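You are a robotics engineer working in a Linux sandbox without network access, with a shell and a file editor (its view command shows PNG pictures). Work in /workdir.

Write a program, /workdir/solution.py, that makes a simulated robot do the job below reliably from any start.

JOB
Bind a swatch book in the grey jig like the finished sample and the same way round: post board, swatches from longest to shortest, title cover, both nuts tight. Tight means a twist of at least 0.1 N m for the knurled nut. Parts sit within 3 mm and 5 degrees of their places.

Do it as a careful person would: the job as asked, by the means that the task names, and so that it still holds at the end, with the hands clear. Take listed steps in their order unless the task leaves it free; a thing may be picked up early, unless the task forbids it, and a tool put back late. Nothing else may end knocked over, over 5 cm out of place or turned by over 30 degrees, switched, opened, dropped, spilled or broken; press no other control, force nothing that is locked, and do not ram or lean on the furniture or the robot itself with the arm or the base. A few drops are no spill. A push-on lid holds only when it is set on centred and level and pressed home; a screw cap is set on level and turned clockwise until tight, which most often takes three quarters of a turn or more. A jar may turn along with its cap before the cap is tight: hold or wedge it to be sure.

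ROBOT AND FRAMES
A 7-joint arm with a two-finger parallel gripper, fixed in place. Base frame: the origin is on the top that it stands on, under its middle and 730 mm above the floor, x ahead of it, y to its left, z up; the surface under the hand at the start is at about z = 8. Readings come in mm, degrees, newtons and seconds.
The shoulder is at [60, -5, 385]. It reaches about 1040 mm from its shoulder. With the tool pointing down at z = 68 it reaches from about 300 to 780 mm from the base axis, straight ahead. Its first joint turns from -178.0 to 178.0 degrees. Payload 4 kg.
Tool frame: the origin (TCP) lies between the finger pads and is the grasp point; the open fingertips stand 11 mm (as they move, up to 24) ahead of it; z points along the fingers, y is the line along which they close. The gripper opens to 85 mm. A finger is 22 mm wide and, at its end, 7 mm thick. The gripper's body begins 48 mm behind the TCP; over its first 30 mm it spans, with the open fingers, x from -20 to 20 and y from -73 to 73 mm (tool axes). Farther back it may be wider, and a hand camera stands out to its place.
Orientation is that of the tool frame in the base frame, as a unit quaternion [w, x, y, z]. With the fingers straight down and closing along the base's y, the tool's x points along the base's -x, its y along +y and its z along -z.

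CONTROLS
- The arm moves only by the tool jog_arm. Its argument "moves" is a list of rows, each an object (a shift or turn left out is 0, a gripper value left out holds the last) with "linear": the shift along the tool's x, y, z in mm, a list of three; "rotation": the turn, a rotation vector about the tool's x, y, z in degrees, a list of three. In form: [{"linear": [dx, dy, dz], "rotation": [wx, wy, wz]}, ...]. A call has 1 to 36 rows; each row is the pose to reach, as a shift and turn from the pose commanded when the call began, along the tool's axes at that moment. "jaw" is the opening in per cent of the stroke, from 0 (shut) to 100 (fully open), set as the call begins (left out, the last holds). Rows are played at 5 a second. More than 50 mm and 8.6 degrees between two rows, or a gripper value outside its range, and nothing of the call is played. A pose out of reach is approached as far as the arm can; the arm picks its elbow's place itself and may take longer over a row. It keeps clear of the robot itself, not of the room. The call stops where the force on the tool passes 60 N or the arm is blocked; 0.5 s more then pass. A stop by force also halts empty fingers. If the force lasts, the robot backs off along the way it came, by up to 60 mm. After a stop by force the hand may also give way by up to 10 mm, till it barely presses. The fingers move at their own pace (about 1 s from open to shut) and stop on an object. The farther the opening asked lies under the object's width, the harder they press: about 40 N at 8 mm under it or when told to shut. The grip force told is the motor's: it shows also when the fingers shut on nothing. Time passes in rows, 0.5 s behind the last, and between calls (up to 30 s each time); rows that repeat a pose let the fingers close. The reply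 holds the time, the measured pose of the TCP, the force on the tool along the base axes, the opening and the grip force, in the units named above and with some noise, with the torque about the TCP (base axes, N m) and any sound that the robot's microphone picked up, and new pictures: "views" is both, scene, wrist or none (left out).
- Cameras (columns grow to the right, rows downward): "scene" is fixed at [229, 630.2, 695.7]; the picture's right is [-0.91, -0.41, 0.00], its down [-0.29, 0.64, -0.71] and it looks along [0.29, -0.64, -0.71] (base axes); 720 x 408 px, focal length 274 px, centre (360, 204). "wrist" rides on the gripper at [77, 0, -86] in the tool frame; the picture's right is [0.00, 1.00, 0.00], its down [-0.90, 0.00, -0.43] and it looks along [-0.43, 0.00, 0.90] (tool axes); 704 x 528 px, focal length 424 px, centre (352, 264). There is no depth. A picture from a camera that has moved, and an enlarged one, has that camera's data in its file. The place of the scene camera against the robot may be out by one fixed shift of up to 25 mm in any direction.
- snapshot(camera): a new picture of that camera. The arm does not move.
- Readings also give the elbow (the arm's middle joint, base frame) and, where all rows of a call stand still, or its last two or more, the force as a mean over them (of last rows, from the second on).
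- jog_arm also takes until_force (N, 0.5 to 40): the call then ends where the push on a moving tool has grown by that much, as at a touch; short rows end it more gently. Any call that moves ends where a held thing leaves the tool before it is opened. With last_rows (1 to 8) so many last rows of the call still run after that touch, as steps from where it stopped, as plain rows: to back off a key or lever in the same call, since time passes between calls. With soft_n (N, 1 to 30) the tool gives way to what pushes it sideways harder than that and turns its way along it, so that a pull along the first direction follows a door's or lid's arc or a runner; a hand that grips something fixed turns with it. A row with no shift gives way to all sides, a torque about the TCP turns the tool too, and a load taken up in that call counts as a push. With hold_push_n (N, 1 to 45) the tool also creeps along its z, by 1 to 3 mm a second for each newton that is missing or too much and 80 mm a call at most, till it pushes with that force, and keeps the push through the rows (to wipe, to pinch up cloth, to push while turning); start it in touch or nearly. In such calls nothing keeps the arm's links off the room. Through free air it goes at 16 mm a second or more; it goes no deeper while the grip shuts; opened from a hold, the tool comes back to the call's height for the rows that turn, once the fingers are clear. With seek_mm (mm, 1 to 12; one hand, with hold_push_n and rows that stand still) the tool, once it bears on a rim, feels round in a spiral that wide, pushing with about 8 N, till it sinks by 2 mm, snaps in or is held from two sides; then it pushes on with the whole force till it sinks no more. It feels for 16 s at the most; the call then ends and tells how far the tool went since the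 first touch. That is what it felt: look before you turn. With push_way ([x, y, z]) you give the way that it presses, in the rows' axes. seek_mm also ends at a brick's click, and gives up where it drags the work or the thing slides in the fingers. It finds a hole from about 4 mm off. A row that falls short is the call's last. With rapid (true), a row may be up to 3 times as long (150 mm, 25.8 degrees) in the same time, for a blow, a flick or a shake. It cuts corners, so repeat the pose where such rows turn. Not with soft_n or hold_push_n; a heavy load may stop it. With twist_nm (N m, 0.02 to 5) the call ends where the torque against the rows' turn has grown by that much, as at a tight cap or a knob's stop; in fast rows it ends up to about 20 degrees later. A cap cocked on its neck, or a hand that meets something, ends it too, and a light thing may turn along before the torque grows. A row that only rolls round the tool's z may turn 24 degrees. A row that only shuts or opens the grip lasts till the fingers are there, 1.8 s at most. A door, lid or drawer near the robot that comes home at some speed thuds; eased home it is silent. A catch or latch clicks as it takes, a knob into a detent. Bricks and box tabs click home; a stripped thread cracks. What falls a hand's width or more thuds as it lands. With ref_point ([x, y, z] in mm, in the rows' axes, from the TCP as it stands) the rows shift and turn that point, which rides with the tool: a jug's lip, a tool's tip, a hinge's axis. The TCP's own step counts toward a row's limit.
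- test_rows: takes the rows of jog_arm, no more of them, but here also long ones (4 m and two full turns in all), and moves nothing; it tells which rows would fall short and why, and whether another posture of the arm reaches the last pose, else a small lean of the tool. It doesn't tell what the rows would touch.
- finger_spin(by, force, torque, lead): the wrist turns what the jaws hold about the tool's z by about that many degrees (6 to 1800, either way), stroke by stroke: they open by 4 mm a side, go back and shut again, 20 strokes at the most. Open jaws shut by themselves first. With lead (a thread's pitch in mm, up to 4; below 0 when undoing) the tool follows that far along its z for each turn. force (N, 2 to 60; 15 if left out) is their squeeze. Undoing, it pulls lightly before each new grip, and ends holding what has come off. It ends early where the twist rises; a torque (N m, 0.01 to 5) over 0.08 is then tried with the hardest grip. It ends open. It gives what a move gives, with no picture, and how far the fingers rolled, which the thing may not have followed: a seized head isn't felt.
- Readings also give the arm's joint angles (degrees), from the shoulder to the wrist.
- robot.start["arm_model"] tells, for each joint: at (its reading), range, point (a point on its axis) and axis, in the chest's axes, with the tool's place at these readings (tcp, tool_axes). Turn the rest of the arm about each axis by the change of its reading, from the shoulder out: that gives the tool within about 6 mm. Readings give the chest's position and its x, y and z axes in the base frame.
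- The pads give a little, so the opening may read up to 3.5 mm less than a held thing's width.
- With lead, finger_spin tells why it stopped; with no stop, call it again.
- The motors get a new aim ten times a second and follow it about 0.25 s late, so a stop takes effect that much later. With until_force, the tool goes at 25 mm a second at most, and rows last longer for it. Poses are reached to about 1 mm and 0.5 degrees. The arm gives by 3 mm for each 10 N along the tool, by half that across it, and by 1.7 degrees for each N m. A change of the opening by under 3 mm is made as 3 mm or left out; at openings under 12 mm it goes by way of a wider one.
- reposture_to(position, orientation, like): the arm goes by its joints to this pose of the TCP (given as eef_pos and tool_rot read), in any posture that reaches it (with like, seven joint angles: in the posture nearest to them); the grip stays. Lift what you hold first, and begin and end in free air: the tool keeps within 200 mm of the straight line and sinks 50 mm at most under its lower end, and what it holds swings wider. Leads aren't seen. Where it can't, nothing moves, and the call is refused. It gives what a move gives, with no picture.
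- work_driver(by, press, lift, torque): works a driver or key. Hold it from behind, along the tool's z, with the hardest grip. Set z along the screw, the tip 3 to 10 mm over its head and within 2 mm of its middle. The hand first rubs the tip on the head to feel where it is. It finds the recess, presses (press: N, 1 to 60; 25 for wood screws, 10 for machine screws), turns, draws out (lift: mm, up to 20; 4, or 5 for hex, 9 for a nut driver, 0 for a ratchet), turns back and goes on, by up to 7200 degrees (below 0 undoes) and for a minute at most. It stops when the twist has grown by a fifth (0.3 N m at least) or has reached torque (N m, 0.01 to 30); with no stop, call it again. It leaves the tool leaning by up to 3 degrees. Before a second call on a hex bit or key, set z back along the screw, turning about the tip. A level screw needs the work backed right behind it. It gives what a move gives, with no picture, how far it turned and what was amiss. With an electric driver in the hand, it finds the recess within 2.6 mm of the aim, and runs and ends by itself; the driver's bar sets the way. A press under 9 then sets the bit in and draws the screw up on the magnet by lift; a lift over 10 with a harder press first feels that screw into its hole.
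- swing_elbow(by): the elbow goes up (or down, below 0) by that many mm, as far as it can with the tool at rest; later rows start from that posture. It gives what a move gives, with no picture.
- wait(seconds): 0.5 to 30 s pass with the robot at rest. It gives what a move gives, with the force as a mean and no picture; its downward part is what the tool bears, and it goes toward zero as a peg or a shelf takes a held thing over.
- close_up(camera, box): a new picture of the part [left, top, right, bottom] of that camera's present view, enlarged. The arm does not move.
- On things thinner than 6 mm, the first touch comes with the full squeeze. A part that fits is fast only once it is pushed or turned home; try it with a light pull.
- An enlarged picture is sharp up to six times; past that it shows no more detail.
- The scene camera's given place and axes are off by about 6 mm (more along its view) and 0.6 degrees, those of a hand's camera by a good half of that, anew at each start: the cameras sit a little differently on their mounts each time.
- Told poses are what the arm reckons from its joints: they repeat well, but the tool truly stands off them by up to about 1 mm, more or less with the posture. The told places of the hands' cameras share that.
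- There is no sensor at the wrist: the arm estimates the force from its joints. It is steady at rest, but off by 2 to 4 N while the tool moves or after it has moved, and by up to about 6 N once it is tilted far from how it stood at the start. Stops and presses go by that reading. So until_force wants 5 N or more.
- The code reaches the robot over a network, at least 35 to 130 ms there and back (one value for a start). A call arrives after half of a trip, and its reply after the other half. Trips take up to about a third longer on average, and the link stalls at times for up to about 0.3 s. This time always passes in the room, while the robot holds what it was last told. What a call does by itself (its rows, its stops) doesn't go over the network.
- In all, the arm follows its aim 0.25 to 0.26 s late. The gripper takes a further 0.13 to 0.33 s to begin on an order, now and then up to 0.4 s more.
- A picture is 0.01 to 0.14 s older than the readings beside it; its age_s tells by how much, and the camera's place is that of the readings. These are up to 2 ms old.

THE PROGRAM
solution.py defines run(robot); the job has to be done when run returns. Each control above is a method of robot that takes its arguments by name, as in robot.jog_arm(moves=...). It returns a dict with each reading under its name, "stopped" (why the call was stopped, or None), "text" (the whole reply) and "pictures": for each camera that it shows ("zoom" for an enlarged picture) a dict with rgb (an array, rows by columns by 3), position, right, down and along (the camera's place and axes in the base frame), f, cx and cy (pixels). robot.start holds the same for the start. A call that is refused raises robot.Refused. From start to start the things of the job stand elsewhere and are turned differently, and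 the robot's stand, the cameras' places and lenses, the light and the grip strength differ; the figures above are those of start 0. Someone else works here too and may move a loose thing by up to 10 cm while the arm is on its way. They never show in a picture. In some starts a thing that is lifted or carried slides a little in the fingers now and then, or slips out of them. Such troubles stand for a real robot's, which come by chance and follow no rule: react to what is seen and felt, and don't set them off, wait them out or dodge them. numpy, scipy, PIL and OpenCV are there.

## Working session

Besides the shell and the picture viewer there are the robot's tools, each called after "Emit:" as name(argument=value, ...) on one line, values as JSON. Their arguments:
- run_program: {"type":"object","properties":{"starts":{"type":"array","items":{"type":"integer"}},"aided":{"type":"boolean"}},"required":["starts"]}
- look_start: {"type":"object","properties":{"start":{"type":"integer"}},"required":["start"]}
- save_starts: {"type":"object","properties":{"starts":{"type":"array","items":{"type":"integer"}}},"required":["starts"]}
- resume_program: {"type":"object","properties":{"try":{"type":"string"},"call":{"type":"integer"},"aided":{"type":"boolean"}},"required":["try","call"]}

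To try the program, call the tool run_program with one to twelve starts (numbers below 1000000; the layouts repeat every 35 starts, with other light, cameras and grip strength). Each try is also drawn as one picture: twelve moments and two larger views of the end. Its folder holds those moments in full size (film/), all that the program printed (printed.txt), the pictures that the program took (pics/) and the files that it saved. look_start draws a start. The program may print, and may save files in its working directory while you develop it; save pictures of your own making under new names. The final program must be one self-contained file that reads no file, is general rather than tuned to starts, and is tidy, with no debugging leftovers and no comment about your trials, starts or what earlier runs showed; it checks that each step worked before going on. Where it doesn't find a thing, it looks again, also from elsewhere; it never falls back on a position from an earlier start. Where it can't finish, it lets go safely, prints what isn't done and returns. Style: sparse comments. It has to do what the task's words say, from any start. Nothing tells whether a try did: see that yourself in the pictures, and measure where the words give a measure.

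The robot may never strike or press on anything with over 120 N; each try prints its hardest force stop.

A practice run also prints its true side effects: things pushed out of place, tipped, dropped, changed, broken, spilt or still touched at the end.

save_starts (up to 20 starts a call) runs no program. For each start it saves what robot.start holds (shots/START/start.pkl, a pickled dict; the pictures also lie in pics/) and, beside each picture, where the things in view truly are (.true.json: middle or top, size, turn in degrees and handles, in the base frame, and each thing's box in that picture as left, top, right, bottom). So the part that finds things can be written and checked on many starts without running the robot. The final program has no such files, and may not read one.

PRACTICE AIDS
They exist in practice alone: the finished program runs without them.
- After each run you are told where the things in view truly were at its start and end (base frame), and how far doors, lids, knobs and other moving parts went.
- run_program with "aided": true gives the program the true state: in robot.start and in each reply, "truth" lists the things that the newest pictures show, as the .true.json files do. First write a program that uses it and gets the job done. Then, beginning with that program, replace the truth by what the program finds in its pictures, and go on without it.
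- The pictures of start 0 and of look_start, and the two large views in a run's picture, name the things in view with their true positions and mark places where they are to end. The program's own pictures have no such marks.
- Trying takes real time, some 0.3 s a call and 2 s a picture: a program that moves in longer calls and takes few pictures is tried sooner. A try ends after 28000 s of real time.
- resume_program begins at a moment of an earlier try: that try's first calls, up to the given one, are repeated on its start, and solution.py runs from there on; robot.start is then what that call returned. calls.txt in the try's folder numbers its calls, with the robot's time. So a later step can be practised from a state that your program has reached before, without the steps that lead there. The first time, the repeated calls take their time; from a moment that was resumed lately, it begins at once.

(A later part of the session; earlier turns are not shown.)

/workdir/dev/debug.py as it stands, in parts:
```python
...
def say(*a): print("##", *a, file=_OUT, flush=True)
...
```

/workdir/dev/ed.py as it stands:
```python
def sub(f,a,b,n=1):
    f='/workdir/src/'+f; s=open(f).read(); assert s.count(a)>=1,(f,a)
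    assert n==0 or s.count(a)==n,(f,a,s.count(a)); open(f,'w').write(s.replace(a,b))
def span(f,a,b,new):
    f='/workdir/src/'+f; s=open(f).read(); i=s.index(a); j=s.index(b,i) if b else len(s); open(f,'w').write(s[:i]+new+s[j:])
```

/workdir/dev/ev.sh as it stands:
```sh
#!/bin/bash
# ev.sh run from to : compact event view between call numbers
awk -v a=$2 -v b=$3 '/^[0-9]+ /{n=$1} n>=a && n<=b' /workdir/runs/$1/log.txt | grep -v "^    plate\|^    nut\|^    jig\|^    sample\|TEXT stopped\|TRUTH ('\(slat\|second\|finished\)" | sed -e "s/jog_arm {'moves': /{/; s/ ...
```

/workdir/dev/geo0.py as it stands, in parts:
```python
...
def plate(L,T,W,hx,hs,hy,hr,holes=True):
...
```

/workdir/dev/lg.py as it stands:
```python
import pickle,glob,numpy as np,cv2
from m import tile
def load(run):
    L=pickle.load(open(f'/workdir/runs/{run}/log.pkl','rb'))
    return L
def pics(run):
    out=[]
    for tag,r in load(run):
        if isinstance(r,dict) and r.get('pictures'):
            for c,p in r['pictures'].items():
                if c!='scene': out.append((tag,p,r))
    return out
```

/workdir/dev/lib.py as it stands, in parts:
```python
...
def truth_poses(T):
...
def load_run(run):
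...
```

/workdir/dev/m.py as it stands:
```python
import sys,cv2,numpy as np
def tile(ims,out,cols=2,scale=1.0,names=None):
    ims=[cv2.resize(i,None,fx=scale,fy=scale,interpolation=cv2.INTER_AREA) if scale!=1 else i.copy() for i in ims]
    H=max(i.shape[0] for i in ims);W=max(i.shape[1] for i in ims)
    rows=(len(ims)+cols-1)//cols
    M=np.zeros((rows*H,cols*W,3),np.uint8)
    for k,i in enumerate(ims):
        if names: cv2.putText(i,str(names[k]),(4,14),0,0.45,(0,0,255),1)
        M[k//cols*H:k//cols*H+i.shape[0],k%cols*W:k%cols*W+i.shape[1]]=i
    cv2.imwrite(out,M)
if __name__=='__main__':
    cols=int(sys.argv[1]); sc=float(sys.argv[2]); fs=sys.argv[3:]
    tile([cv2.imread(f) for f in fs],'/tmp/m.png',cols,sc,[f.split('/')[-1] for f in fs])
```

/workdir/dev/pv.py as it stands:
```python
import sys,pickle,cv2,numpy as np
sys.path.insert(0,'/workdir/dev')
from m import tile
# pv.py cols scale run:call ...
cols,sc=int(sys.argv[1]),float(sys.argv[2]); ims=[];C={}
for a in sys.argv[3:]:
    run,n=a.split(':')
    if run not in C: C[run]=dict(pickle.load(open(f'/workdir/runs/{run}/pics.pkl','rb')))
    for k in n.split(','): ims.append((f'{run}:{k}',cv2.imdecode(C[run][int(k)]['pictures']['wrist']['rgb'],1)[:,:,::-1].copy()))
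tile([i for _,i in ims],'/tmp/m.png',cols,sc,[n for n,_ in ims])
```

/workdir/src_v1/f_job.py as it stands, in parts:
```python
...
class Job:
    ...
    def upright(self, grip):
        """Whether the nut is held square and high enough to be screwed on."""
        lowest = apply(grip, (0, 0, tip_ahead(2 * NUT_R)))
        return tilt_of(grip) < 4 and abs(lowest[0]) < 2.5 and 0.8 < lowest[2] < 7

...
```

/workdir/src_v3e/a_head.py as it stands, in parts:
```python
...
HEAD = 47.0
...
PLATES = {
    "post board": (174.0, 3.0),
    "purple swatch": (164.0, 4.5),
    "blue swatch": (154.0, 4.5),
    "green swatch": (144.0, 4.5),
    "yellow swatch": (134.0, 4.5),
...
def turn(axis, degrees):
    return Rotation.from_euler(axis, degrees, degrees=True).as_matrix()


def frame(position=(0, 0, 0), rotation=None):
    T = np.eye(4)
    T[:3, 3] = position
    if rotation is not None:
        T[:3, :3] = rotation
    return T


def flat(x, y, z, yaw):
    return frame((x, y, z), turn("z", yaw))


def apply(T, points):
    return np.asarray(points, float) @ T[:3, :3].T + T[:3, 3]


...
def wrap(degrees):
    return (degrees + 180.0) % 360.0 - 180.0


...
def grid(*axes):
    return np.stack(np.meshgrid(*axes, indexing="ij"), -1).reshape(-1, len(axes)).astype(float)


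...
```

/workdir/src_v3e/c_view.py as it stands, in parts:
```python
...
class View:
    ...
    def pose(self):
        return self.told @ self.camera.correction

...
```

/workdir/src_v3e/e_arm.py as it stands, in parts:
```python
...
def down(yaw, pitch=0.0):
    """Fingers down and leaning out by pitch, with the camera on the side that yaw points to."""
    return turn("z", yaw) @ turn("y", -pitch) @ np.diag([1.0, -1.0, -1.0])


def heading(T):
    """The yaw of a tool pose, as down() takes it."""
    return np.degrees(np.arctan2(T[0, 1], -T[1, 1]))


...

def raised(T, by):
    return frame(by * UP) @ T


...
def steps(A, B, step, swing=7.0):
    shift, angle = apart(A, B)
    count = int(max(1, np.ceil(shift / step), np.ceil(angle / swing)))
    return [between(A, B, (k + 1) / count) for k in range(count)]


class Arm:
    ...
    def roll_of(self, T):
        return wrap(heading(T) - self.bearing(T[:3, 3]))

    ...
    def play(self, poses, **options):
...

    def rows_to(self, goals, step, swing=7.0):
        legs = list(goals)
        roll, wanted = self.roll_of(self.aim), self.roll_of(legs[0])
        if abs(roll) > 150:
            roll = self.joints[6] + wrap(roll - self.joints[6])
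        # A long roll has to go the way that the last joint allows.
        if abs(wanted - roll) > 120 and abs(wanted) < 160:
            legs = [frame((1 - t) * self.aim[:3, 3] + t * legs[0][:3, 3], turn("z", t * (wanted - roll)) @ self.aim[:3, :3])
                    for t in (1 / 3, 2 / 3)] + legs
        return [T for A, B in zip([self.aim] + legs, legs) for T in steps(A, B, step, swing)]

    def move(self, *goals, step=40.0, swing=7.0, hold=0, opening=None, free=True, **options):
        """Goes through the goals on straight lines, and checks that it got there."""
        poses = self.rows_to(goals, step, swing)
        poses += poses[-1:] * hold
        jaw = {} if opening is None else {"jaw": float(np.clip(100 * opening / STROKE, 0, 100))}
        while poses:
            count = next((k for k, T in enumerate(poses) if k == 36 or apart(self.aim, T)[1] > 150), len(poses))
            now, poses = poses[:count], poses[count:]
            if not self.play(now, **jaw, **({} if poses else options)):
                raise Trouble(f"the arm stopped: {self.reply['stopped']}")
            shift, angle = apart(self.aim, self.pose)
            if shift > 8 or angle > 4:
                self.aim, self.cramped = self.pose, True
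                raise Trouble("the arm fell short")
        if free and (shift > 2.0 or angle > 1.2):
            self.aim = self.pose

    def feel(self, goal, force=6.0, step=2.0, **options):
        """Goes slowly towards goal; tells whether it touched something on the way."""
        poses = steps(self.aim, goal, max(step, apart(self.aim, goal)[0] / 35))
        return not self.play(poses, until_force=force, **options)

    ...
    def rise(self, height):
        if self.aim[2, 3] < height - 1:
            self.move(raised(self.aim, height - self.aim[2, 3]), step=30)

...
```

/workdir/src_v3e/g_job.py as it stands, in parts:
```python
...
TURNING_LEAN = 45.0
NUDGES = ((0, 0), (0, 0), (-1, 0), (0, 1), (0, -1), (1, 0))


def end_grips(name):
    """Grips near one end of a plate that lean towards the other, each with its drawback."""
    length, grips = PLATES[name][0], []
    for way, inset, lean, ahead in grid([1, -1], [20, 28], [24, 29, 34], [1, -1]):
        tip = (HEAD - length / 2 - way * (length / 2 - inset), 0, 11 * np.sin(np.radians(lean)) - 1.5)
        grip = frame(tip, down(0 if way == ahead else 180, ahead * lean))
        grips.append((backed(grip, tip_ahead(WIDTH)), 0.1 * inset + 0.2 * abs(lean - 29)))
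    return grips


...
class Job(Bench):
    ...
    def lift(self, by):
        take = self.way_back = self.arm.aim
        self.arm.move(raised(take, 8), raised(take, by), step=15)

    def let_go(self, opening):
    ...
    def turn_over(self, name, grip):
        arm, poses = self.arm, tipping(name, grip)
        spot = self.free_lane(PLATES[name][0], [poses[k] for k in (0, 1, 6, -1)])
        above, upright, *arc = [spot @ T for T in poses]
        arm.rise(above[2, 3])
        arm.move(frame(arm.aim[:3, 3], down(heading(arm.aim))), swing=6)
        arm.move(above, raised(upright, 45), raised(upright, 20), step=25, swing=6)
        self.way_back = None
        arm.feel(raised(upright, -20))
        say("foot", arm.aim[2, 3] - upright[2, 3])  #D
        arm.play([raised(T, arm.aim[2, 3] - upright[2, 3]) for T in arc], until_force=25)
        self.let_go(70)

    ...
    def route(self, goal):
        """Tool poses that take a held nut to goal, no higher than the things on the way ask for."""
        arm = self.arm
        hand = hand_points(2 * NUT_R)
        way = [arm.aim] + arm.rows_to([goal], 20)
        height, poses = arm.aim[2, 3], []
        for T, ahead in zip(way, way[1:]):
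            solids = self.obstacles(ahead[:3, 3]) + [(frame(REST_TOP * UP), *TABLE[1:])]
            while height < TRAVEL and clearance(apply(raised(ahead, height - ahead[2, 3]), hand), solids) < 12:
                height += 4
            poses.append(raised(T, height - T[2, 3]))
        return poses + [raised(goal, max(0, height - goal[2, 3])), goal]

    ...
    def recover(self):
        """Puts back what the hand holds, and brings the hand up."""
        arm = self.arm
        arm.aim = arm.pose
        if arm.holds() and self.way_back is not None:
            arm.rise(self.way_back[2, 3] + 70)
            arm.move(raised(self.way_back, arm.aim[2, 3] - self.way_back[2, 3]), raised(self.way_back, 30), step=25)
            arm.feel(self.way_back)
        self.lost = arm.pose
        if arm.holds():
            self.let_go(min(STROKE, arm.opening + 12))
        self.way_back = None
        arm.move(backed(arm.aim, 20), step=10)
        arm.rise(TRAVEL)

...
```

View /tmp/m.png

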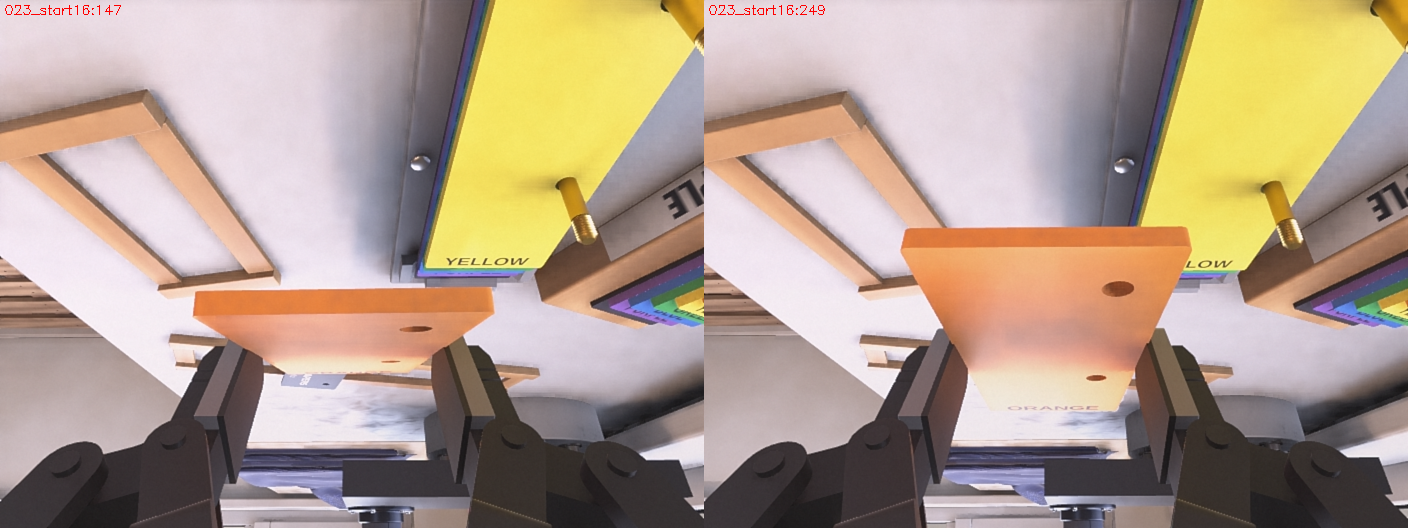

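```bash
cd /workdir && ls runs/023_start16 runs/023_start16/film shots/16/pics 2>/dev/null | head -40; bash dev/ev.sh 023_start16 140 147; grep -n "^14[4-7] \|^24[6-9] \|^17[1-4] " runs/023_start16/log.txt | cut -c1-220; python3 dev/pv.py 2 1 023_start16:141,142
```

```text
runs/023_start16:
calls.txt
film
film.png
log.txt
pics
pics.pkl
printed.txt
solution.py

runs/023_start16/film:
00_0s.png
01_59s.png
02_84s.png
03_123s.png
04_173s.png
05_215s.png
06_297s.png
07_373s.png
08_521s.png
09_807s.png
10_954s.png
11_1108s.png

shots/16/pics:
000_scene.json
000_scene.png
000_scene.true.json
000_wrist.json
000_wrist.png
000_wrist.true.json
140 {10, jaw: 77.5, V} [265.2, 48.8, 131.2] F [-1, -3, -0.9] w 66.0 0.0 
## hover orange swatch [200.35 67.01 8.62 -0.07 0.07 -14.99] 0.97
## grip orange swatch [ -4.41 0. 18.6 180. 32. 0. ] 3.9
141 {7, jaw: 77.5, V} [208, 65.5, 46.3] F [-1.3, -3.2, 0.2] w 66.0 0.1 
## close orange swatch [200.23 67.33 7.76 -0.02 0.08 -14.97] 0.96
142 {1} [203.3, 66.3, 37.1] F [-2.7, -2.9, 0] w 66.0 0.0 
143 {6, uf: 6.0} [195, 69.4, 24.1] F [-0.8, -2.3, 2.8] w 66.3 1.0 
144 {1} [196.6, 68.5, 25.9] F [-4, -2, -0.7] w 66.0 0.0 
145 {5, jaw: 56.9} [196, 68.4, 27.1] F [-0.8, -2.2, 2] w 53.9 36.2 
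146 {6} [195.9, 68.8, 101.4] F [-3.1, -1.9, -3.8] w 53.9 35.8 
147 {17, V} [486.6, 202.6, 103.7] F [-0.7, -2.7, -0.6] w 53.9 36.0 
 T ('paper swatch', (124, 54, 4)) ([474, 203, 85], 179, 14, [68, 102])
 T ('title cover', (94, 54, 3)) ([228, 237, 10], 165, 0, [8, 11])
## held orange swatch [ -3.9 0.02 19.84 179.74 32.47 -0.55] 0.13
## TROUBLE ('orange swatch',) the orange swatch is not properly in the fingers
482:144 jog_arm {'moves': 1} t 285.4 [196.6, 68.5, 25.9] F [-4.0, -2.0, -0.7] M [0.14, -0.37, -0.03] w 66.0 0.0 q [-1, 60, -7, 132, -14, 18, -5] 
483:145 jog_arm {'moves': 5, 'jaw': 56.9} t 287.6 [196.0, 68.4, 27.1] F [-0.8, -2.2, 2.0] M [0.34, 0.17, 0.05] w 53.9 36.2 q [0, 60, -7, 132, -14, 18, -5] 
484:146 jog_arm {'moves': 6} t 289.4 [195.9, 68.8, 101.4] F [-3.1, -1.9, -3.8] M [0.36, -0.4, -0.02] w 53.9 35.8 q [0, 46, -6, 136, -13, 29, -7] 
485:147 jog_arm {'moves': 17, 'views': 'wrist'} t 293.4 [486.6, 202.6, 103.7] F [-0.7, -2.7, -0.6] M [0.43, -0.17, 0.03] w 53.9 36.0 q [17, 65, -4, 65, -7, 81, -17] 
538:171 jog_arm {'moves': 1} t 338.0 [199.9, 65.6, 26.8] F [-1.0, -2.3, -0.7] M [0.22, -0.08, 0.16] w 66.0 0.1 q [-1, 60, -6, 132, -14, 19, -4] 
539:172 jog_arm {'moves': 5, 'jaw': 56.9} t 340.2 [199.9, 65.6, 27.2] F [-1.1, -1.8, 2.3] M [0.15, -0.11, 0.2] w 53.9 35.3 q [-1, 60, -6, 132, -14, 19, -4] 
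540:173 jog_arm {'moves': 6} t 342.0 [200.5, 65.2, 103.0] F [-0.8, -2.4, -1.4] M [0.2, -0.21, -0.1] w 53.9 35.7 q [0, 46, -5, 135, -14, 31, -6] 
541:174 jog_arm {'moves': 17, 'views': 'wrist'} t 346.0 [492.8, 200.8, 103.2] F [-0.9, -1.7, 0.2] M [0.24, -0.26, 0.02] w 53.9 35.9 q [17, 66, -4, 63, -7, 82, -16] 
697:246 jog_arm {'moves': 1} t 500.5 [195.2, 66.8, 26.5] F [-2.4, -3.5, -0.6] M [0.49, -0.35, -0.12] w 66.0 0.1 q [0, 60, -6, 132, -15, 19, -4] 
698:247 jog_arm {'moves': 5, 'jaw': 56.9} t 503.5 [195.3, 66.8, 26.6] F [-2.4, -3.4, -0.5] M [0.47, -0.34, -0.11] w 53.9 32.2 q [0, 60, -6, 132, -15, 19, -4] 
699:248 jog_arm {'moves': 6} t 505.2 [195.8, 66.9, 102.9] F [-1.0, -3.8, -2.1] M [0.5, 0.0, -0.05] w 53.9 32.2 q [1, 46, -5, 135, -14, 31, -6] 
700:249 jog_arm {'moves': 17, 'views': 'wrist'} t 509.2 [486.4, 202.4, 101.3] F [-2.0, -2.0, -1.5] M [0.22, -0.12, 0.13] w 53.9 31.8 q [18, 65, -3, 64, -8, 82, -17] Traceback (most recent call last):
  File "/workdir/dev/pv.py", line 9, in <module>
    for k in n.split(','): ims.append((f'{run}:{k}',cv2.imdecode(C[run][int(k)]['pictures']['wrist']['rgb'],1)[:,:,::-1].copy()))
                                                                 ~~~~~~^^^^^^^^
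KeyError: 142
```

```bash
cd /workdir && python3 - <<'E'
import cv2,numpy as np,pickle
P=dict(pickle.load(open('runs/023_start16/pics.pkl','rb')))
ims=[cv2.imdecode(P[n]['pictures']['wrist']['rgb'],1)[:,:,::-1] for n in (140,141)]
s=cv2.imread('shots/16/pics/000_scene.png'); print(s.shape)
s=cv2.resize(s,(1408,int(1408*s.shape[0]/s.shape[1])),interpolation=cv2.INTER_CUBIC)
cv2.imwrite('/tmp/m.png',np.vstack([np.hstack(ims),s]))
E
```

```text
(408, 720, 3)
```

View /tmp/m.png

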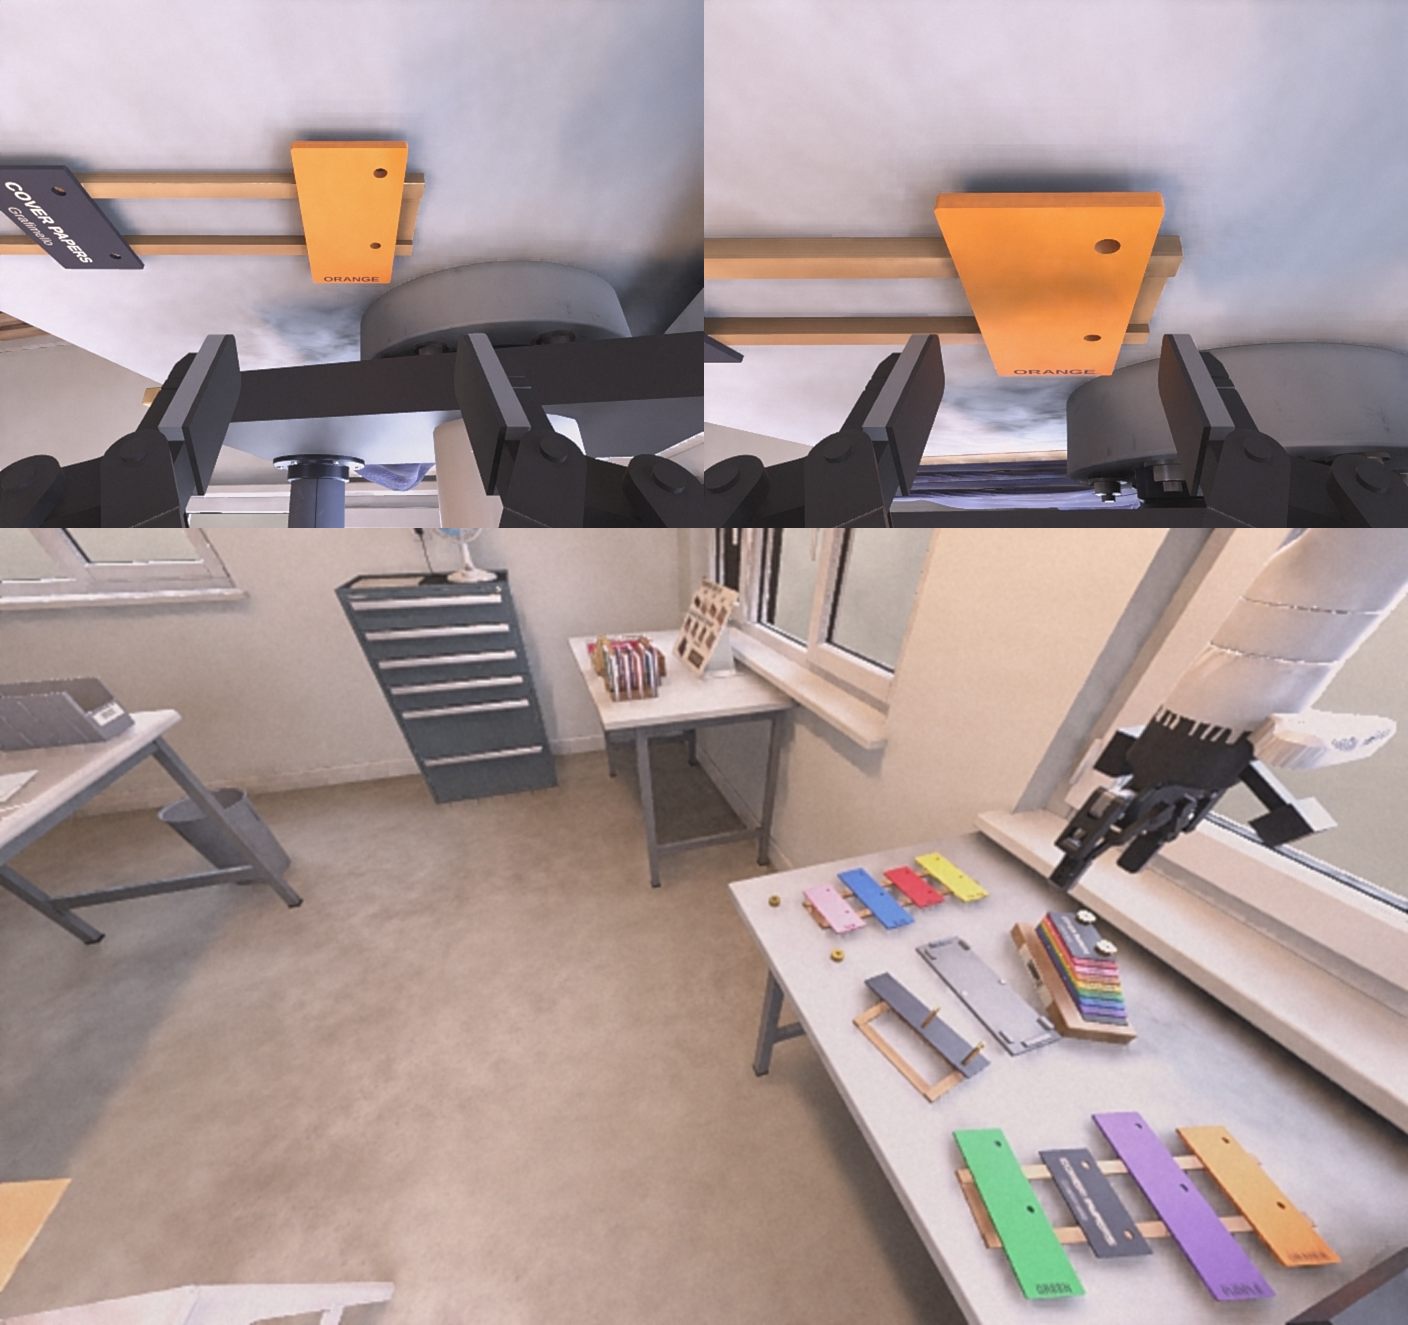

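```bash
cd /workdir/dev && cat > /tmp/t.py <<'E'
import sys; sys.path.insert(0,'/workdir/dev')
from lib import *
P,view,jig,sample,log=load_run('023_start16')
def ray(n,u):
    v=view(n); d=v.pose[:3,:3]@np.r_[(np.array(u,float)-v.centre)/v.focal,1]; return v.eye,d
for lab,obs in dict(lower=[(140,(350,361)),(147,(420,460))],upper=[(140,(350,415)),(147,(420,511))]).items():
    A=[];b=[]
    for n,u in obs:
        e,d=ray(n,u); nrm=np.array([d[2],-d[0]]); A.append(nrm); b.append(nrm@e[[0,2]])
    xz=np.linalg.solve(A,b); print(lab,xz)
e,d=ray(147,(342,480)); print(e+d*(xz[0]-e[0])/d[0])
e,d=ray(147,(690,480)); print(e+d*(xz[0]-e[0])/d[0])
T=flat(200.23,67.33,7.76,-14.97); print(apply(T,[(-77,27,0),(-77,-27,0)]))
# nearest tails over the layouts
import json,glob
out=[]
for f in glob.glob('/workdir/shots/*/pics/000_scene.true.json'):
    t=json.load(open(f)); t=t if isinstance(t,list) else t.get('things',t)
    p,_=truth_poses(t)
    for k,T in p.items():
        if k in PLATES:
            c=apply(T,grid([HEAD,HEAD-PLATES[k][0]],[27,-27],[0])); i=c[:,0].argmin(); out.append((round(c[i,0]),round(c[i,1]),f.split('/')[3],k))
print(sorted(out)[:12])
E
python3 /tmp/t.py
```

```text
lower [123.22  68.93]
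upper [186.4  116.91]
[186.4  213.77  93.36]
[186.4  -87.81  94.07]
[[132.82 113.3    7.76]
 [118.87  61.14   7.76]]
[(118, 61, '16', 'orange swatch'), (121, 147, '16', 'purple swatch'), (132, 111, '20', 'purple swatch'), (141, 25, '20', 'orange swatch'), (143, -292, '29', 'orange swatch'), (151, -206, '29', 'purple swatch'), (152, 92, '34', 'purple swatch'), (153, -78, '8', 'green swatch'), (154, 6, '34', 'orange swatch'), (160, 93, '24', 'purple swatch'), (164, 276, '20', 'green swatch'), (164, 332, '5', 'green swatch')]
```

```bash
cd /workdir && cat > /tmp/e3.py <<'E'
import sys; sys.path.insert(0,'/workdir/dev')
from ed import *
sub('g_job.py','''NUDGES = (''','''CLEAR_OF_MOUNT = 245.0
NUDGES = (''')
sub('g_job.py','''def end_grips(name):''','''def way_up(take, by):
    """Tool poses that lift a thing and keep it from under the robot's mounting plate."""
    aside = frame((max(0.0, CLEAR_OF_MOUNT - take[0, 3]), 0, 0))
    return [raised(take, min(by, 25)), aside @ raised(take, min(by, 45)), aside @ raised(take, by)]


def end_grips(name):''')
sub('g_job.py','''        self.arm.move(raised(take, 8), raised(take, by), step=15)
''','''        self.arm.move(raised(take, 8), *way_up(take, by), step=15)
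''')
sub('g_job.py','''            arm.move(raised(self.way_back, arm.aim[2, 3] - self.way_back[2, 3]), raised(self.way_back, 30), step=25)
''','''            arm.move(*way_up(self.way_back, arm.aim[2, 3] - self.way_back[2, 3])[::-1], step=25)
''')
E
python3 /tmp/e3.py; bash dev/ev.sh 023_start1 274 322 "nuts seen$" | cut -c1-140; grep "^31[01] \|^30[5-9] " runs/023_start1/log.txt | cut -c1-260
```

```text
274 {3, jaw: 16.3} [602.2, 125.5, 111.4] F [0.1, -1.2, -0.4] w 13.6 0.1 
## TROUBLE (0,) the arm stopped: INJECTED the held thing left the tool
275 {2} [602.2, 124.4, 131.1] F [1.2, 0.5, -0.7] w 13.6 0.0 
276 {1} [601.9, 125.5, 134.6] F [1.5, -0.3, -0.7] w 13.6 0.0 
277 {6, jaw: 70.4, V} [556.6, 124, 112.9] F [1.8, -0.3, 0] w 60.4 0.0 
 T ('paper swatch', (114, 54, 4)) ([561, 140, 35], -180, 0, [33, 38])
 T ('title cover', (94, 54, 3)) ([571, 140, 44], 180, 0, [42, 45])
 T ('knurled nut', (20, 19, 11)) ([603, 76, 10], -143, 90, [0, 19])
278 {5, jaw: 70.4, V} [601, 124.1, 112.7] F [-0.1, -1.4, 0.5] w 60.4 0.0 
## screwed [ 1.34 -1.39 8.42 -0.06 0.05 -0. ] 0.15
279 {1} [601, 124.7, 135.1] F [1, -0.1, -0.2] w 60.4 0.0 
280 {6, jaw: 100, V} [582.5, 124.6, 229.6] F [1.4, -0.2, 0.2] w 85.2 0.0 
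## nuts seen [603.23 75.78 9.51 170.04 89.98 -62.16]
## nut take [608.73 68.69 28.41 180. 24. -52.2 ] 6.6
281 {13, jaw: 77.5, V} [636, 32.4, 128.3] F [1.1, -1.2, 2.2] w 66.4 0.1 
## hover nut [603.05 75.6 9.52 168.83 89.98 -64.08] 0.9
## nut take [603.05 75.6 26.42 180. 0. -52.9 ] 5.9
282 {6, jaw: 42.3} [602.4, 75.5, 85.9] F [0.8, -0.4, 1.9] w 36.4 0.1 
283 {4, V} [602.3, 74.8, 54.6] F [0.7, -0.2, 0.2] w 36.4 0.0 
## close nut [603.2 75.63 9.5 162.92 89.99 -69.65] 0.91
284 {3, jaw: 35.2} [602.6, 75.1, 52.3] F [0.3, 0.3, 1.2] w 30.4 0.1 
285 {11, uf: 6.0} [603.4, 75.2, 26] F [0.9, -0.9, 2.2] w 30.4 0.0 
286 {5, jaw: 16.3} [603.3, 75.5, 26.9] F [0.8, -0.8, 4.4] w 20.0 24.2 
287 {2} [603.1, 75.8, 46.2] F [0, -0.5, -0.5] w 20.0 24.0 
## yaw [570.49 147.61 45.5 0. 0. -44.87] 0.6
288 {11, V} [570, 147, 92.6] F [1.2, -0.9, -0.1] w 20.0 24.7 
 T ('knurled nut', (20, 19, 11)) ([569, 148, 75], -135, 90, [66, 85])
 T ('knurled nut', (20, 19, 11)) ([279, 359, 6], -96, 0, [0, 11])
## held nut [ 16.94 0.42 -0.52 -23.08 89.73 156.92] 0.79
289 {2} [570.1, 147.3, 77.9] F [1.3, -0.7, 2.2] w 20.0 24.0 
290 {6, uf: 6.0} [572.2, 147.3, 71.3] F [-0.1, -0.9, 3.1] w 20.0 24.4 
291 {4, jaw: 29.8} [571.9, 147.3, 70.6] F [0.9, -0.5, 0.5] w 25.6 0.0 
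292 {12} [561.1, 155.8, 72] F [2.9, 0.3, -2.9] w 25.6 0.0 
293 {2} [560.7, 157.6, 72.2] F [2.3, 0.2, -2.5] w 25.6 0.2 
294 {4, jaw: 16.3} [560.7, 157.5, 72] F [2.4, 0.2, -2.5] w 20.0 24.8 
295 {2} [561.3, 156.8, 92.2] F [2.5, 0.1, -3.4] w 20.0 25.2 
## yaw [570.49 147.61 45.5 0. 0. 90.13] 0.7
296 {36} [567.4, 162.4, 92] F [0.5, -0.1, 2.2] w 20.0 24.4 
297 {27, V} [570, 164, 84.8] F [2.8, -1.7, -2.6] w 20.0 24.7 
 T ('knurled nut', (20, 19, 11)) ([570, 147, 70], 0, 180, [64, 76])
298 {2} [569.8, 163.8, 70.6] F [2.6, -0.2, -2.4] w 20.0 24.9 
299 {6, uf: 6.0} [570.1, 163.9, 70.1] F [2.5, -0.2, -1.7] w 20.0 24.2 stopped in row 5: force
300 {4, jaw: 29.8} [570.1, 163.9, 70.1] F [2.9, 0, -2.7] w 25.2 0.1 
301 {12} [570.8, 146.9, 72.1] F [0.7, -0.7, 0.8] w 25.2 0.0 
302 {2} [570.5, 147.9, 71] F [1, -1.1, 0.5] w 25.2 0.0 
303 {4, jaw: 16.3} [570.6, 147.6, 71.9] F [0.8, -0.8, 0] w 20.0 24.4 
304 {2} [570.2, 147.9, 91.3] F [0.8, -0.7, -2.1] w 20.0 24.4 
## yaw [601.54 124.68 56.9 0. 0. 15.13] 0.0
305 {16, V} [601.7, 123.9, 110] F [1.2, -0.4, -0.4] w 20.0 24.4 
 T ('paper swatch', (114, 54, 4)) ([561, 140, 35], 180, 0, [33, 38])
 T ('paper swatch', (104, 54, 4)) ([566, 140, 40], 180, 0, [38, 42])
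 T ('knurled nut', (20, 19, 11)) ([601, 124, 88], -75, 180, [83, 94])
 T ('knurled nut', (20, 19, 11)) ([279, 359, 6], -96, 0, [0, 11])
## held nut [ 0.21 0.32 20.82 -179.68 -0.44 0.27] 0.89
## posts [ 0.55 -0.29 0. 0. 0. -0.38] 0.85 [-0.1 -0.29 0. -0. -0. -0.38] 0.81 17
306 {5, V} [601.9, 123.8, 84.9] F [0.8, -0.8, 1.5] w 20.0 24.6 
 T ('knurled nut', (20, 19, 11)) ([601, 124, 63], -75, 180, [58, 69])
## held nut [ 0.24 0.37 20.88 -179.68 -0.52 0.27] 0.87
307 {2} [600.9, 124.6, 81.7] F [1.2, -1.3, 0.9] w 20.0 24.5 
308 {8, uf: 6.0} [601.4, 124.9, 72.7] F [1.4, -0.9, 1.8] w 20.0 25.2 
309 {4, V} [601.5, 124.9, 73] F [1.1, -0.8, 1.9] w 20.0 24.4 
 T ('post board', (174, 54, 46)) ([530, 140, 31], 180, 0, [8, 54])
 T ('paper swatch', (154, 54, 4)) ([540, 140, 18], 180, 0, [15, 20])
 T ('paper swatch', (144, 54, 4)) ([546, 140, 22], 180, 0, [20, 24])
 T ('knurled nut', (20, 19, 11)) ([601, 125, 52], -75, 180, [46, 57])
 T ('knurled nut', (20, 19, 11)) ([279, 359, 6], -96, 0, [0, 11])
## held nut [ 0.17 0.35 20.84 -179.69 -0.65 0.27] 0.82
## nut at [-0.08 0.27 -4.62 0.04 0.48 0.21]
310 {3} [601.2, 124.5, 86.7] F [1.2, -0.5, -1.3] w 20.0 24.8 
## yaw [570.49 147.61 45.5 0. 0. -44.87] 0.6
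311 {23, V} [577.4, 142.9, 90.7] F [2.1, -1.6, 0.7] w 20.0 24.4 
 TEXT out of reach, approached as far as the arm can: row 16 (row 16: joint 7 at its end (1 is at the shoulder); short by 2.0 mm and 3.0 deg
 T ('paper swatch', (144, 54, 4)) ([545, 140, 22], 180, 0, [20, 24])
 T ('paper swatch', (134, 54, 4)) ([550, 140, 26], 180, 0, [24, 29])
 T ('paper swatch', (124, 54, 4)) ([555, 140, 31], 180, 0, [29, 33])
 T ('paper swatch', (114, 54, 4)) ([560, 140, 35], 180, 0, [33, 38])
 T ('paper swatch', (104, 54, 4)) ([565, 140, 40], 180, 0, [38, 42])
 T ('knurled nut', (20, 19, 11)) ([577, 143, 69], -122, 180, [63, 74])
## TROUBLE (0,) the arm fell short
312 {2} [577.8, 142.1, 142.3] F [0.4, -0.4, -0.1] w 20.0 23.9 
313 {20} [570.2, 147.6, 102.2] F [1.1, -0.5, 2.1] w 20.0 24.8 
314 {15, uf: 6.0} [570.4, 147.8, 72.2] F [0.4, -0.6, 1.5] w 20.0 24.2 
315 {4, jaw: 37.6} [570.4, 147.8, 72.2] F [0.3, -0.6, 1.8] w 32.0 0.1 
316 {2} [570.1, 147.9, 86.9] F [1.4, -1.4, -0.9] w 32.0 0.1 
317 {2} [570.2, 147.7, 107.5] F [0.6, -0.9, -1.6] w 32.0 0.0 
318 {1} [570.4, 147.4, 135.5] F [1.8, -0.2, 0] w 32.0 0.1 
319 {4} [570.5, 147.7, 250.9] F [0.8, -0.9, -0.9] w 32.0 0.1 
320 {5, jaw: 100.0} [479.9, 38.8, 330.6] F [1.8, 1.2, -0.5] w 84.8 0.1 
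321 reposture_to {} [480.2, 40.2, 329.9] F [1.9, -1, 1] w 84.8 0.1 
322 {10, jaw: 70.4, V} [556.1, 124.7, 112.6] F [1.2, -0.7, 0.6] w 60.0 0.0 
 T ('knurled nut', (20, 19, 11)) ([571, 147, 51], 0, 180, [45, 56])
 T ('knurled nut', (20, 19, 11)) ([279, 359, 6], -96, 0, [0, 11])
305 jog_arm {'moves': 16, 'views': 'wrist'} t 585.5 [601.7, 123.9, 110.0] F [1.2, -0.4, -0.4] M [0.01, 0.04, 0.04] w 20.0 24.4 q [48, 84, 91, 84, 95, -92, -128] 
306 jog_arm {'moves': 5, 'views': 'wrist'} t 587.3 [601.9, 123.8, 84.9] F [0.8, -0.8, 1.5] M [0.1, 0.03, -0.13] w 20.0 24.6 q [48, 86, 89, 85, 93, -89, -128] 
307 jog_arm {'moves': 2} t 588.4 [600.9, 124.6, 81.7] F [1.2, -1.3, 0.9] M [0.27, 0.13, -0.02] w 20.0 24.5 q [49, 87, 89, 85, 92, -90, -128] 
308 jog_arm {'moves': 8, 'until_force': 6.0} t 590.5 [601.4, 124.9, 72.7] F [1.4, -0.9, 1.8] M [0.26, 0.08, 0.03] w 20.0 25.2 q [49, 88, 89, 85, 92, -89, -128] 
309 jog_arm {'moves': 4, 'views': 'wrist'} t 591.9 [601.5, 124.9, 73.0] F [1.1, -0.8, 1.9] M [0.25, 0.06, 0.03] w 20.0 24.4 q [49, 88, 89, 85, 92, -89, -128] 
310 jog_arm {'moves': 3} t 593.2 [601.2, 124.5, 86.7] F [1.2, -0.5, -1.3] M [0.11, 0.21, -0.14] w 20.0 24.8 q [49, 86, 89, 85, 93, -90, -128] 
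311 jog_arm {'moves': 23, 'views': 'wrist'} t 597.1 [577.4, 142.9, 90.7] F [2.1, -1.6, 0.7] M [0.32, 0.23, 0.17] w 20.0 24.4 q [53, 87, 91, 90, 93, -90, -175] 
```

```bash
cd /workdir && cat > /tmp/e4.py <<'E'
import sys; sys.path.insert(0,'/workdir/dev')
from ed import *
span('e_arm.py','    def rows_to(self','    def move(self','''    def rows_to(self, goals, step, swing=7.0):
        poses, roll = [self.aim], self.roll_of(self.aim)
        if abs(roll) > 150:
            roll = self.joints[6] + wrap(roll - self.joints[6])
        for goal in goals:
            start, wanted = poses[-1], self.roll_of(goal)
            # A long roll has to go the way that the last joint allows.
            for t in (1 / 3, 2 / 3) if abs(wanted - roll) > 120 and abs(wanted) < 160 else ():
                leg = frame((1 - t) * start[:3, 3] + t * goal[:3, 3], turn("z", t * (wanted - roll)) @ start[:3, :3])
                poses += steps(poses[-1], leg, step, swing)
            poses += steps(poses[-1], goal, step, swing)
            roll = wanted
        return poses[1:]

''')
sub('e_arm.py','''def raised(T, by):''','''def upright(T):
    return frame(T[:3, 3], down(heading(T)))


def raised(T, by):''')
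sub('g_job.py','''        above, upright, *arc = [spot @ T for T in poses]
        arm.rise(above[2, 3])
        arm.move(frame(arm.aim[:3, 3], down(heading(arm.aim))), swing=6)
        arm.move(above, raised(upright, 45), raised(upright, 20), step=25, swing=6)
        self.way_back = None
        arm.feel(raised(upright, -20))
        say("foot", arm.aim[2, 3] - upright[2, 3])  #D
        arm.play([raised(T, arm.aim[2, 3] - upright[2, 3]) for T in arc], until_force=25)
''','''        above, on_edge, *arc = [spot @ T for T in poses]
        arm.rise(above[2, 3])
        arm.move(upright(arm.aim), above, raised(on_edge, 45), raised(on_edge, 20), step=25, swing=6)
        self.way_back = None
        arm.feel(raised(on_edge, -20))
        say("foot", arm.aim[2, 3] - on_edge[2, 3])  #D
        arm.play([raised(T, arm.aim[2, 3] - on_edge[2, 3]) for T in arc], until_force=25)
''')
sub('g_job.py','''        way = [arm.aim] + arm.rows_to([goal], 20)
''','''        # The wrist may flip over if the hand rolls far while it leans.
        rolls_far = abs(arm.roll_of(goal) - arm.roll_of(arm.aim)) > 50
        way = [arm.aim] + arm.rows_to([upright(arm.aim), upright(goal)] * bool(rolls_far) + [goal], 20)
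''')
E
python3 /tmp/e4.py; bash dev/ev.sh 023_start12 240 327 "nuts seen$\|T ('paper\|T ('post\|T ('title" | cut -c1-140 | tail -120;
```

```text
## held nut [ 0.55 -0. 20.52 -179.85 -0.17 -0.09] 0.84
## nut at [ 0.54 -0.25 -4.52 0.07 0.38 -0.11]
261 {3} [540.8, 125.4, 86.8] F [-1.7, 0.5, -2.1] w 19.9 24.5 
## yaw [571.62 149.33 45.5 0. 0. -44.95] 0.8
262 {23, V} [572.6, 149.3, 91.2] F [-1.3, 0.6, 0.2] w 19.9 25.1 
 T ('knurled nut', (20, 19, 11)) ([571, 150, 71], 117, 179, [65, 76])
## held nut [ -0.62 -0.02 -20.49 0.14 -0.16 -179.91] 0.9
263 {2} [572.4, 148.6, 77] F [-0.6, 1.3, 0.1] w 19.9 25.0 
264 {6, uf: 6.0} [571.8, 148.8, 71.5] F [-1.5, -0.7, 2.7] w 19.9 25.2 
265 {4, jaw: 29.8} [571.9, 148.8, 70.1] F [-1.1, -0.2, 1.6] w 25.2 0.1 
266 {12} [562.4, 158.5, 71.9] F [-1.3, -0.3, -0.4] w 24.8 0.0 
267 {2} [562.3, 158.2, 71.5] F [-1.1, -0.9, 0.6] w 24.8 0.0 
268 {4, jaw: 16.3} [562.3, 158.4, 71.6] F [-1.1, -0.7, 0.5] w 19.9 25.0 
269 {2} [562.4, 158.8, 92] F [-0.7, -0.1, -1.4] w 19.9 25.0 
## yaw [571.62 149.33 45.5 0. 0. -44.95] 1.5
270 {31, V} [585.8, 134.9, 87.7] F [-1.8, 1.2, -0.4] w 19.9 24.9 
 T ('knurled nut', (20, 19, 11)) ([570, 150, 75], 44, 90, [63, 88])
 T ('knurled nut', (20, 19, 11)) ([601, 125, 51], 55, 0, [45, 56])
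## held nut [ 11.43 0.17 -22.74 -0.34 41.15 -179.94] 0.91
271 {2} [588.2, 133.6, 72] F [-4.5, 0.6, 0.8] w 19.9 25.4 
272 {6, uf: 6.0} [588, 133.4, 70.1] F [-3.1, 2, 0.7] w 19.9 24.9 stopped in row 6: force
273 {4, jaw: 29.8} [588, 133.4, 70.1] F [-3.3, 1.8, -0.2] w 24.8 0.0 
274 {23} [562, 158.4, 71.9] F [-0.7, 0.6, 0.8] w 24.8 0.0 
275 {2} [562.9, 159.1, 71.7] F [-2.1, 0.3, 0.2] w 24.8 0.0 
276 {4, jaw: 16.3} [562.8, 159, 71.7] F [-2.2, 0.1, 0.4] w 19.9 25.5 
277 {2} [562.7, 158.2, 91.6] F [-0.9, -0.3, -2.1] w 19.9 24.9 
## yaw [571.62 149.33 45.5 0. 0. 105.05] 0.9
278 {36} [566.3, 163.5, 92.4] F [-0.2, -1, -1.4] w 19.9 25.3 
279 {31, V} [566.7, 164.6, 83.2] F [-0.6, 0.9, 1.5] w 19.9 25.2 
 T ('knurled nut', (20, 19, 11)) ([572, 149, 69], 123, 1, [64, 75])
 T ('knurled nut', (20, 19, 11)) ([601, 125, 51], 56, 0, [45, 56])
280 {2} [566.6, 165.3, 70.3] F [-1.9, 1.6, 1] w 19.9 25.3 
281 {6, uf: 6.0} [566.7, 165.3, 70.2] F [-1.7, 1.1, 1.9] w 19.9 25.2 stopped in row 4: force
282 {4, jaw: 29.8} [566.7, 165.4, 70.3] F [-2, 1.7, 0.6] w 25.2 0.0 
283 {12} [571.5, 149, 72.3] F [-0.3, 0.8, -0.1] w 25.2 0.1 
284 {2} [571.4, 149.3, 71.8] F [0, 1.2, 0.8] w 25.2 0.0 
285 {4, jaw: 16.3} [571.4, 149.3, 71.8] F [0, 1.3, 1] w 19.9 25.7 
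286 {2} [571, 150.5, 91.6] F [-1.9, 0.9, 0.1] w 19.9 25.1 
## yaw [540.64 126.31 56.9 0. 0. 15.05] 0.0
287 {18, V} [540.4, 126.5, 109.9] F [0.5, 1, -1.5] w 19.9 24.9 
 T ('knurled nut', (20, 19, 11)) ([542, 126, 89], 33, 0, [84, 95])
## held nut [ -0.85 0.02 21.35 -179.91 -0.19 -0.19] 0.9
## posts [ 0.37 -0.52 0. 0. 0. 0.02] 0.66 [ 1.27 0.44 -0. 0. 0. 0.02] 0.59 17
288 {5, V} [540.2, 126.4, 85.6] F [-0.6, -0.1, 0.5] w 19.9 25.1 
 T ('knurled nut', (20, 19, 11)) ([542, 126, 65], 32, 0, [59, 70])
 T ('knurled nut', (20, 19, 11)) ([601, 125, 51], 56, 0, [45, 56])
## held nut [ -0.57 0.01 21.75 -179.92 -0.16 -0.19] 0.9
289 {2} [541.7, 127.2, 83] F [-0.3, 1.9, 1.1] w 19.9 25.3 
290 {8, uf: 6.0} [542, 126.9, 80.7] F [-1.2, 0.9, 1.9] w 19.9 25.3 stopped in row 7: force
291 {4, V} [542.1, 127, 80.7] F [-1, 1.4, 1.5] w 19.9 25.4 
 T ('knurled nut', (20, 19, 11)) ([544, 127, 60], 32, 0, [54, 65])
## held nut [ -0.81 0.01 21.61 -179.92 -0.67 -0.19] 0.89
## nut at [ 1.08 0.28 2.16 0.07 0.8 -0.19]
292 {3} [541.7, 126.9, 94.9] F [0, 1, -0.6] w 19.9 25.1 
293 {4, V} [541.2, 126.1, 86.1] F [0.1, -0.2, -1.1] w 19.9 24.7 
 T ('knurled nut', (20, 19, 11)) ([543, 126, 65], 32, 1, [60, 71])
 T ('knurled nut', (20, 19, 11)) ([601, 125, 51], 56, 0, [45, 56])
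## held nut [ -0.7 0.01 21.73 -179.92 -0.49 -0.19] 0.9
294 {2} [540.6, 126.6, 82.8] F [-0.5, -0.2, 0] w 19.9 25.3 
295 {8, uf: 6.0} [540.5, 126.9, 80.7] F [-2.5, 0.1, 1] w 19.9 25.0 stopped in row 6: force
296 {4, V} [540.6, 127, 80.7] F [-2.3, 0.2, 1.1] w 19.9 25.4 
 T ('knurled nut', (20, 19, 11)) ([542, 127, 60], 32, 1, [54, 66])
## held nut [ -0.93 0.01 21.49 -179.92 -0.82 -0.19] 0.87
## nut at [-0.12 0.47 2.29 -0.2 0.29 -0.2 ]
297 {3} [540.9, 126.9, 94.8] F [-1, 0.4, -0.2] w 19.9 25.0 
298 {4, V} [539.8, 126, 85.9] F [-0.6, -0.2, 0.9] w 19.9 25.1 
 T ('knurled nut', (20, 19, 11)) ([542, 126, 65], 32, 1, [59, 71])
 T ('knurled nut', (20, 19, 11)) ([601, 125, 51], 56, 0, [45, 56])
## held nut [ -0.74 0.01 21.72 -179.93 -0.59 -0.19] 0.91
299 {2} [539.3, 126.8, 82.9] F [-0.3, 0.4, 0.2] w 19.9 25.3 
300 {8, uf: 6.0} [540.6, 127, 80.7] F [-0.6, -0.1, 0.2] w 19.9 25.2 stopped in row 6: force
301 {4, V} [540.7, 127.1, 80.7] F [-0.7, 0.1, 0.1] w 19.9 25.4 
 T ('knurled nut', (20, 19, 11)) ([543, 127, 60], 32, 1, [54, 65])
## held nut [ -1.03 0.01 21.41 -179.93 -0.92 -0.19] 0.85
## nut at [ 0.34 0.89 2.6 -0.18 0.41 -0.19]
302 {3} [539.8, 127, 94.4] F [-1.4, -0.5, 0.3] w 19.9 25.2 
303 {4, V} [539.9, 127.4, 85.8] F [-0.6, 1.3, 0.3] w 19.9 25.2 
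 T ('knurled nut', (20, 19, 11)) ([542, 127, 65], 32, 1, [59, 71])
 T ('knurled nut', (20, 19, 11)) ([601, 125, 51], 56, 0, [45, 56])
## held nut [ -0.8 0.01 21.69 -179.93 -0.69 -0.19] 0.91
304 {2} [540.9, 127.4, 82.9] F [-1.8, 1, -0.3] w 19.9 25.2 
305 {8, uf: 6.0} [541.3, 127.6, 80.7] F [-1.3, 0.5, 0.1] w 19.9 25.5 stopped in row 5: force
306 {4, V} [541.4, 127.7, 80.7] F [-0.9, 0.6, 0.1] w 19.9 25.1 
 T ('knurled nut', (20, 19, 11)) ([543, 128, 60], 32, 1, [54, 65])
## held nut [ -0.98 0.01 21.52 -179.94 -0.99 -0.19] 0.89
## nut at [ 0.95 1.34 2.37 -0.16 0.39 -0.16]
307 {3} [542.7, 128.1, 95] F [-0.8, 0.8, -1.8] w 19.9 25.3 
308 {4, V} [540.4, 125.5, 86] F [0.6, 0.3, 0.2] w 19.9 25.3 
 T ('knurled nut', (20, 19, 11)) ([542, 125, 65], 32, 1, [59, 71])
 T ('knurled nut', (20, 19, 11)) ([601, 125, 51], 56, 0, [45, 56])
## held nut [ -0.76 0.01 21.8 -179.94 -0.86 -0.19] 0.91
309 {2} [541.1, 125.9, 82.6] F [-1.7, 0, -0.1] w 19.9 25.2 
310 {8, uf: 6.0} [541.7, 125.4, 80.7] F [-3.3, 0.1, -0.3] w 19.9 25.4 stopped in row 6: force
311 {4, V} [540.9, 126, 80.7] F [-1.7, 0.6, -0.2] w 19.9 24.4 
 T ('knurled nut', (20, 19, 11)) ([543, 126, 60], 32, 1, [54, 66])
## held nut [ -0.96 0.02 21.64 -179.94 -1.21 -0.19] 0.89
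## nut at [ 0.45 -0.15 2.12 0.08 0.12 -0.15]
312 {3} [541, 125.7, 94.3] F [-1.5, 1, 0] w 19.9 24.9 
313 {4, V} [541.4, 126.3, 86] F [-0.9, 0.6, 0.7] w 19.9 25.4 
 T ('knurled nut', (20, 19, 11)) ([543, 126, 65], 32, 1, [59, 71])
 T ('knurled nut', (20, 19, 11)) ([601, 125, 51], 56, 0, [45, 56])
## held nut [ -0.81 0.01 21.82 -179.95 -1.02 -0.19] 0.91
314 {2} [542, 127, 83] F [-1, 0.4, 1.1] w 19.9 24.9 
315 {8, uf: 6.0} [542.1, 127.4, 80.5] F [-1.4, -0.6, 0.1] w 19.9 25.4 stopped in row 6: force
316 {4, V} [542.2, 127.5, 80.5] F [-1.2, -0.6, 0.1] w 19.9 25.2 
 T ('knurled nut', (20, 19, 11)) ([544, 127, 60], 32, 0, [54, 65])
## held nut [ -1.3 0.03 21.45 -179.95 -1.84 -0.19] 0.89
## nut at [ 1.77 0.59 2.21 0.06 0.76 -0.15]
317 {3} [541.8, 127, 94.7] F [-0.3, 0, -1.9] w 19.9 25.4 
## TROUBLE (1,) the nut does not go onto the post
318 {2} [542.3, 127.2, 141.8] F [-1.5, 1.5, -0.5] w 19.9 24.9 
319 {15} [571.6, 150.2, 101.4] F [-1.2, 0.3, -0.7] w 19.9 25.1 
320 {16, uf: 6.0} [572.3, 149.5, 72.1] F [-0.5, 0.9, 1.4] w 19.9 25.3 
321 {4, jaw: 37.4} [572.4, 149.5, 72] F [-0.4, 0.7, 1.7] w 31.9 0.0 
322 {2} [571.7, 149.6, 87.1] F [-1.5, 0.3, -0.7] w 31.9 0.1 
323 {3} [571.8, 150.1, 107.1] F [-0.5, 0.7, 1.5] w 31.9 0.0 
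324 {1} [572.2, 149.9, 134.7] F [-0.7, -0.3, -0.7] w 31.9 0.1 
325 {4} [572.3, 149.7, 250.6] F [-1.6, -0.1, 0.6] w 31.9 0.1 
326 {5, jaw: 100.0} [480.2, 40.5, 330] F [0.5, 1, 0] w 85.3 0.0 
327 reposture_to {} [480.4, 40, 330.1] F [-2.5, -0.8, -0.6] w 85.3 0.1 
```

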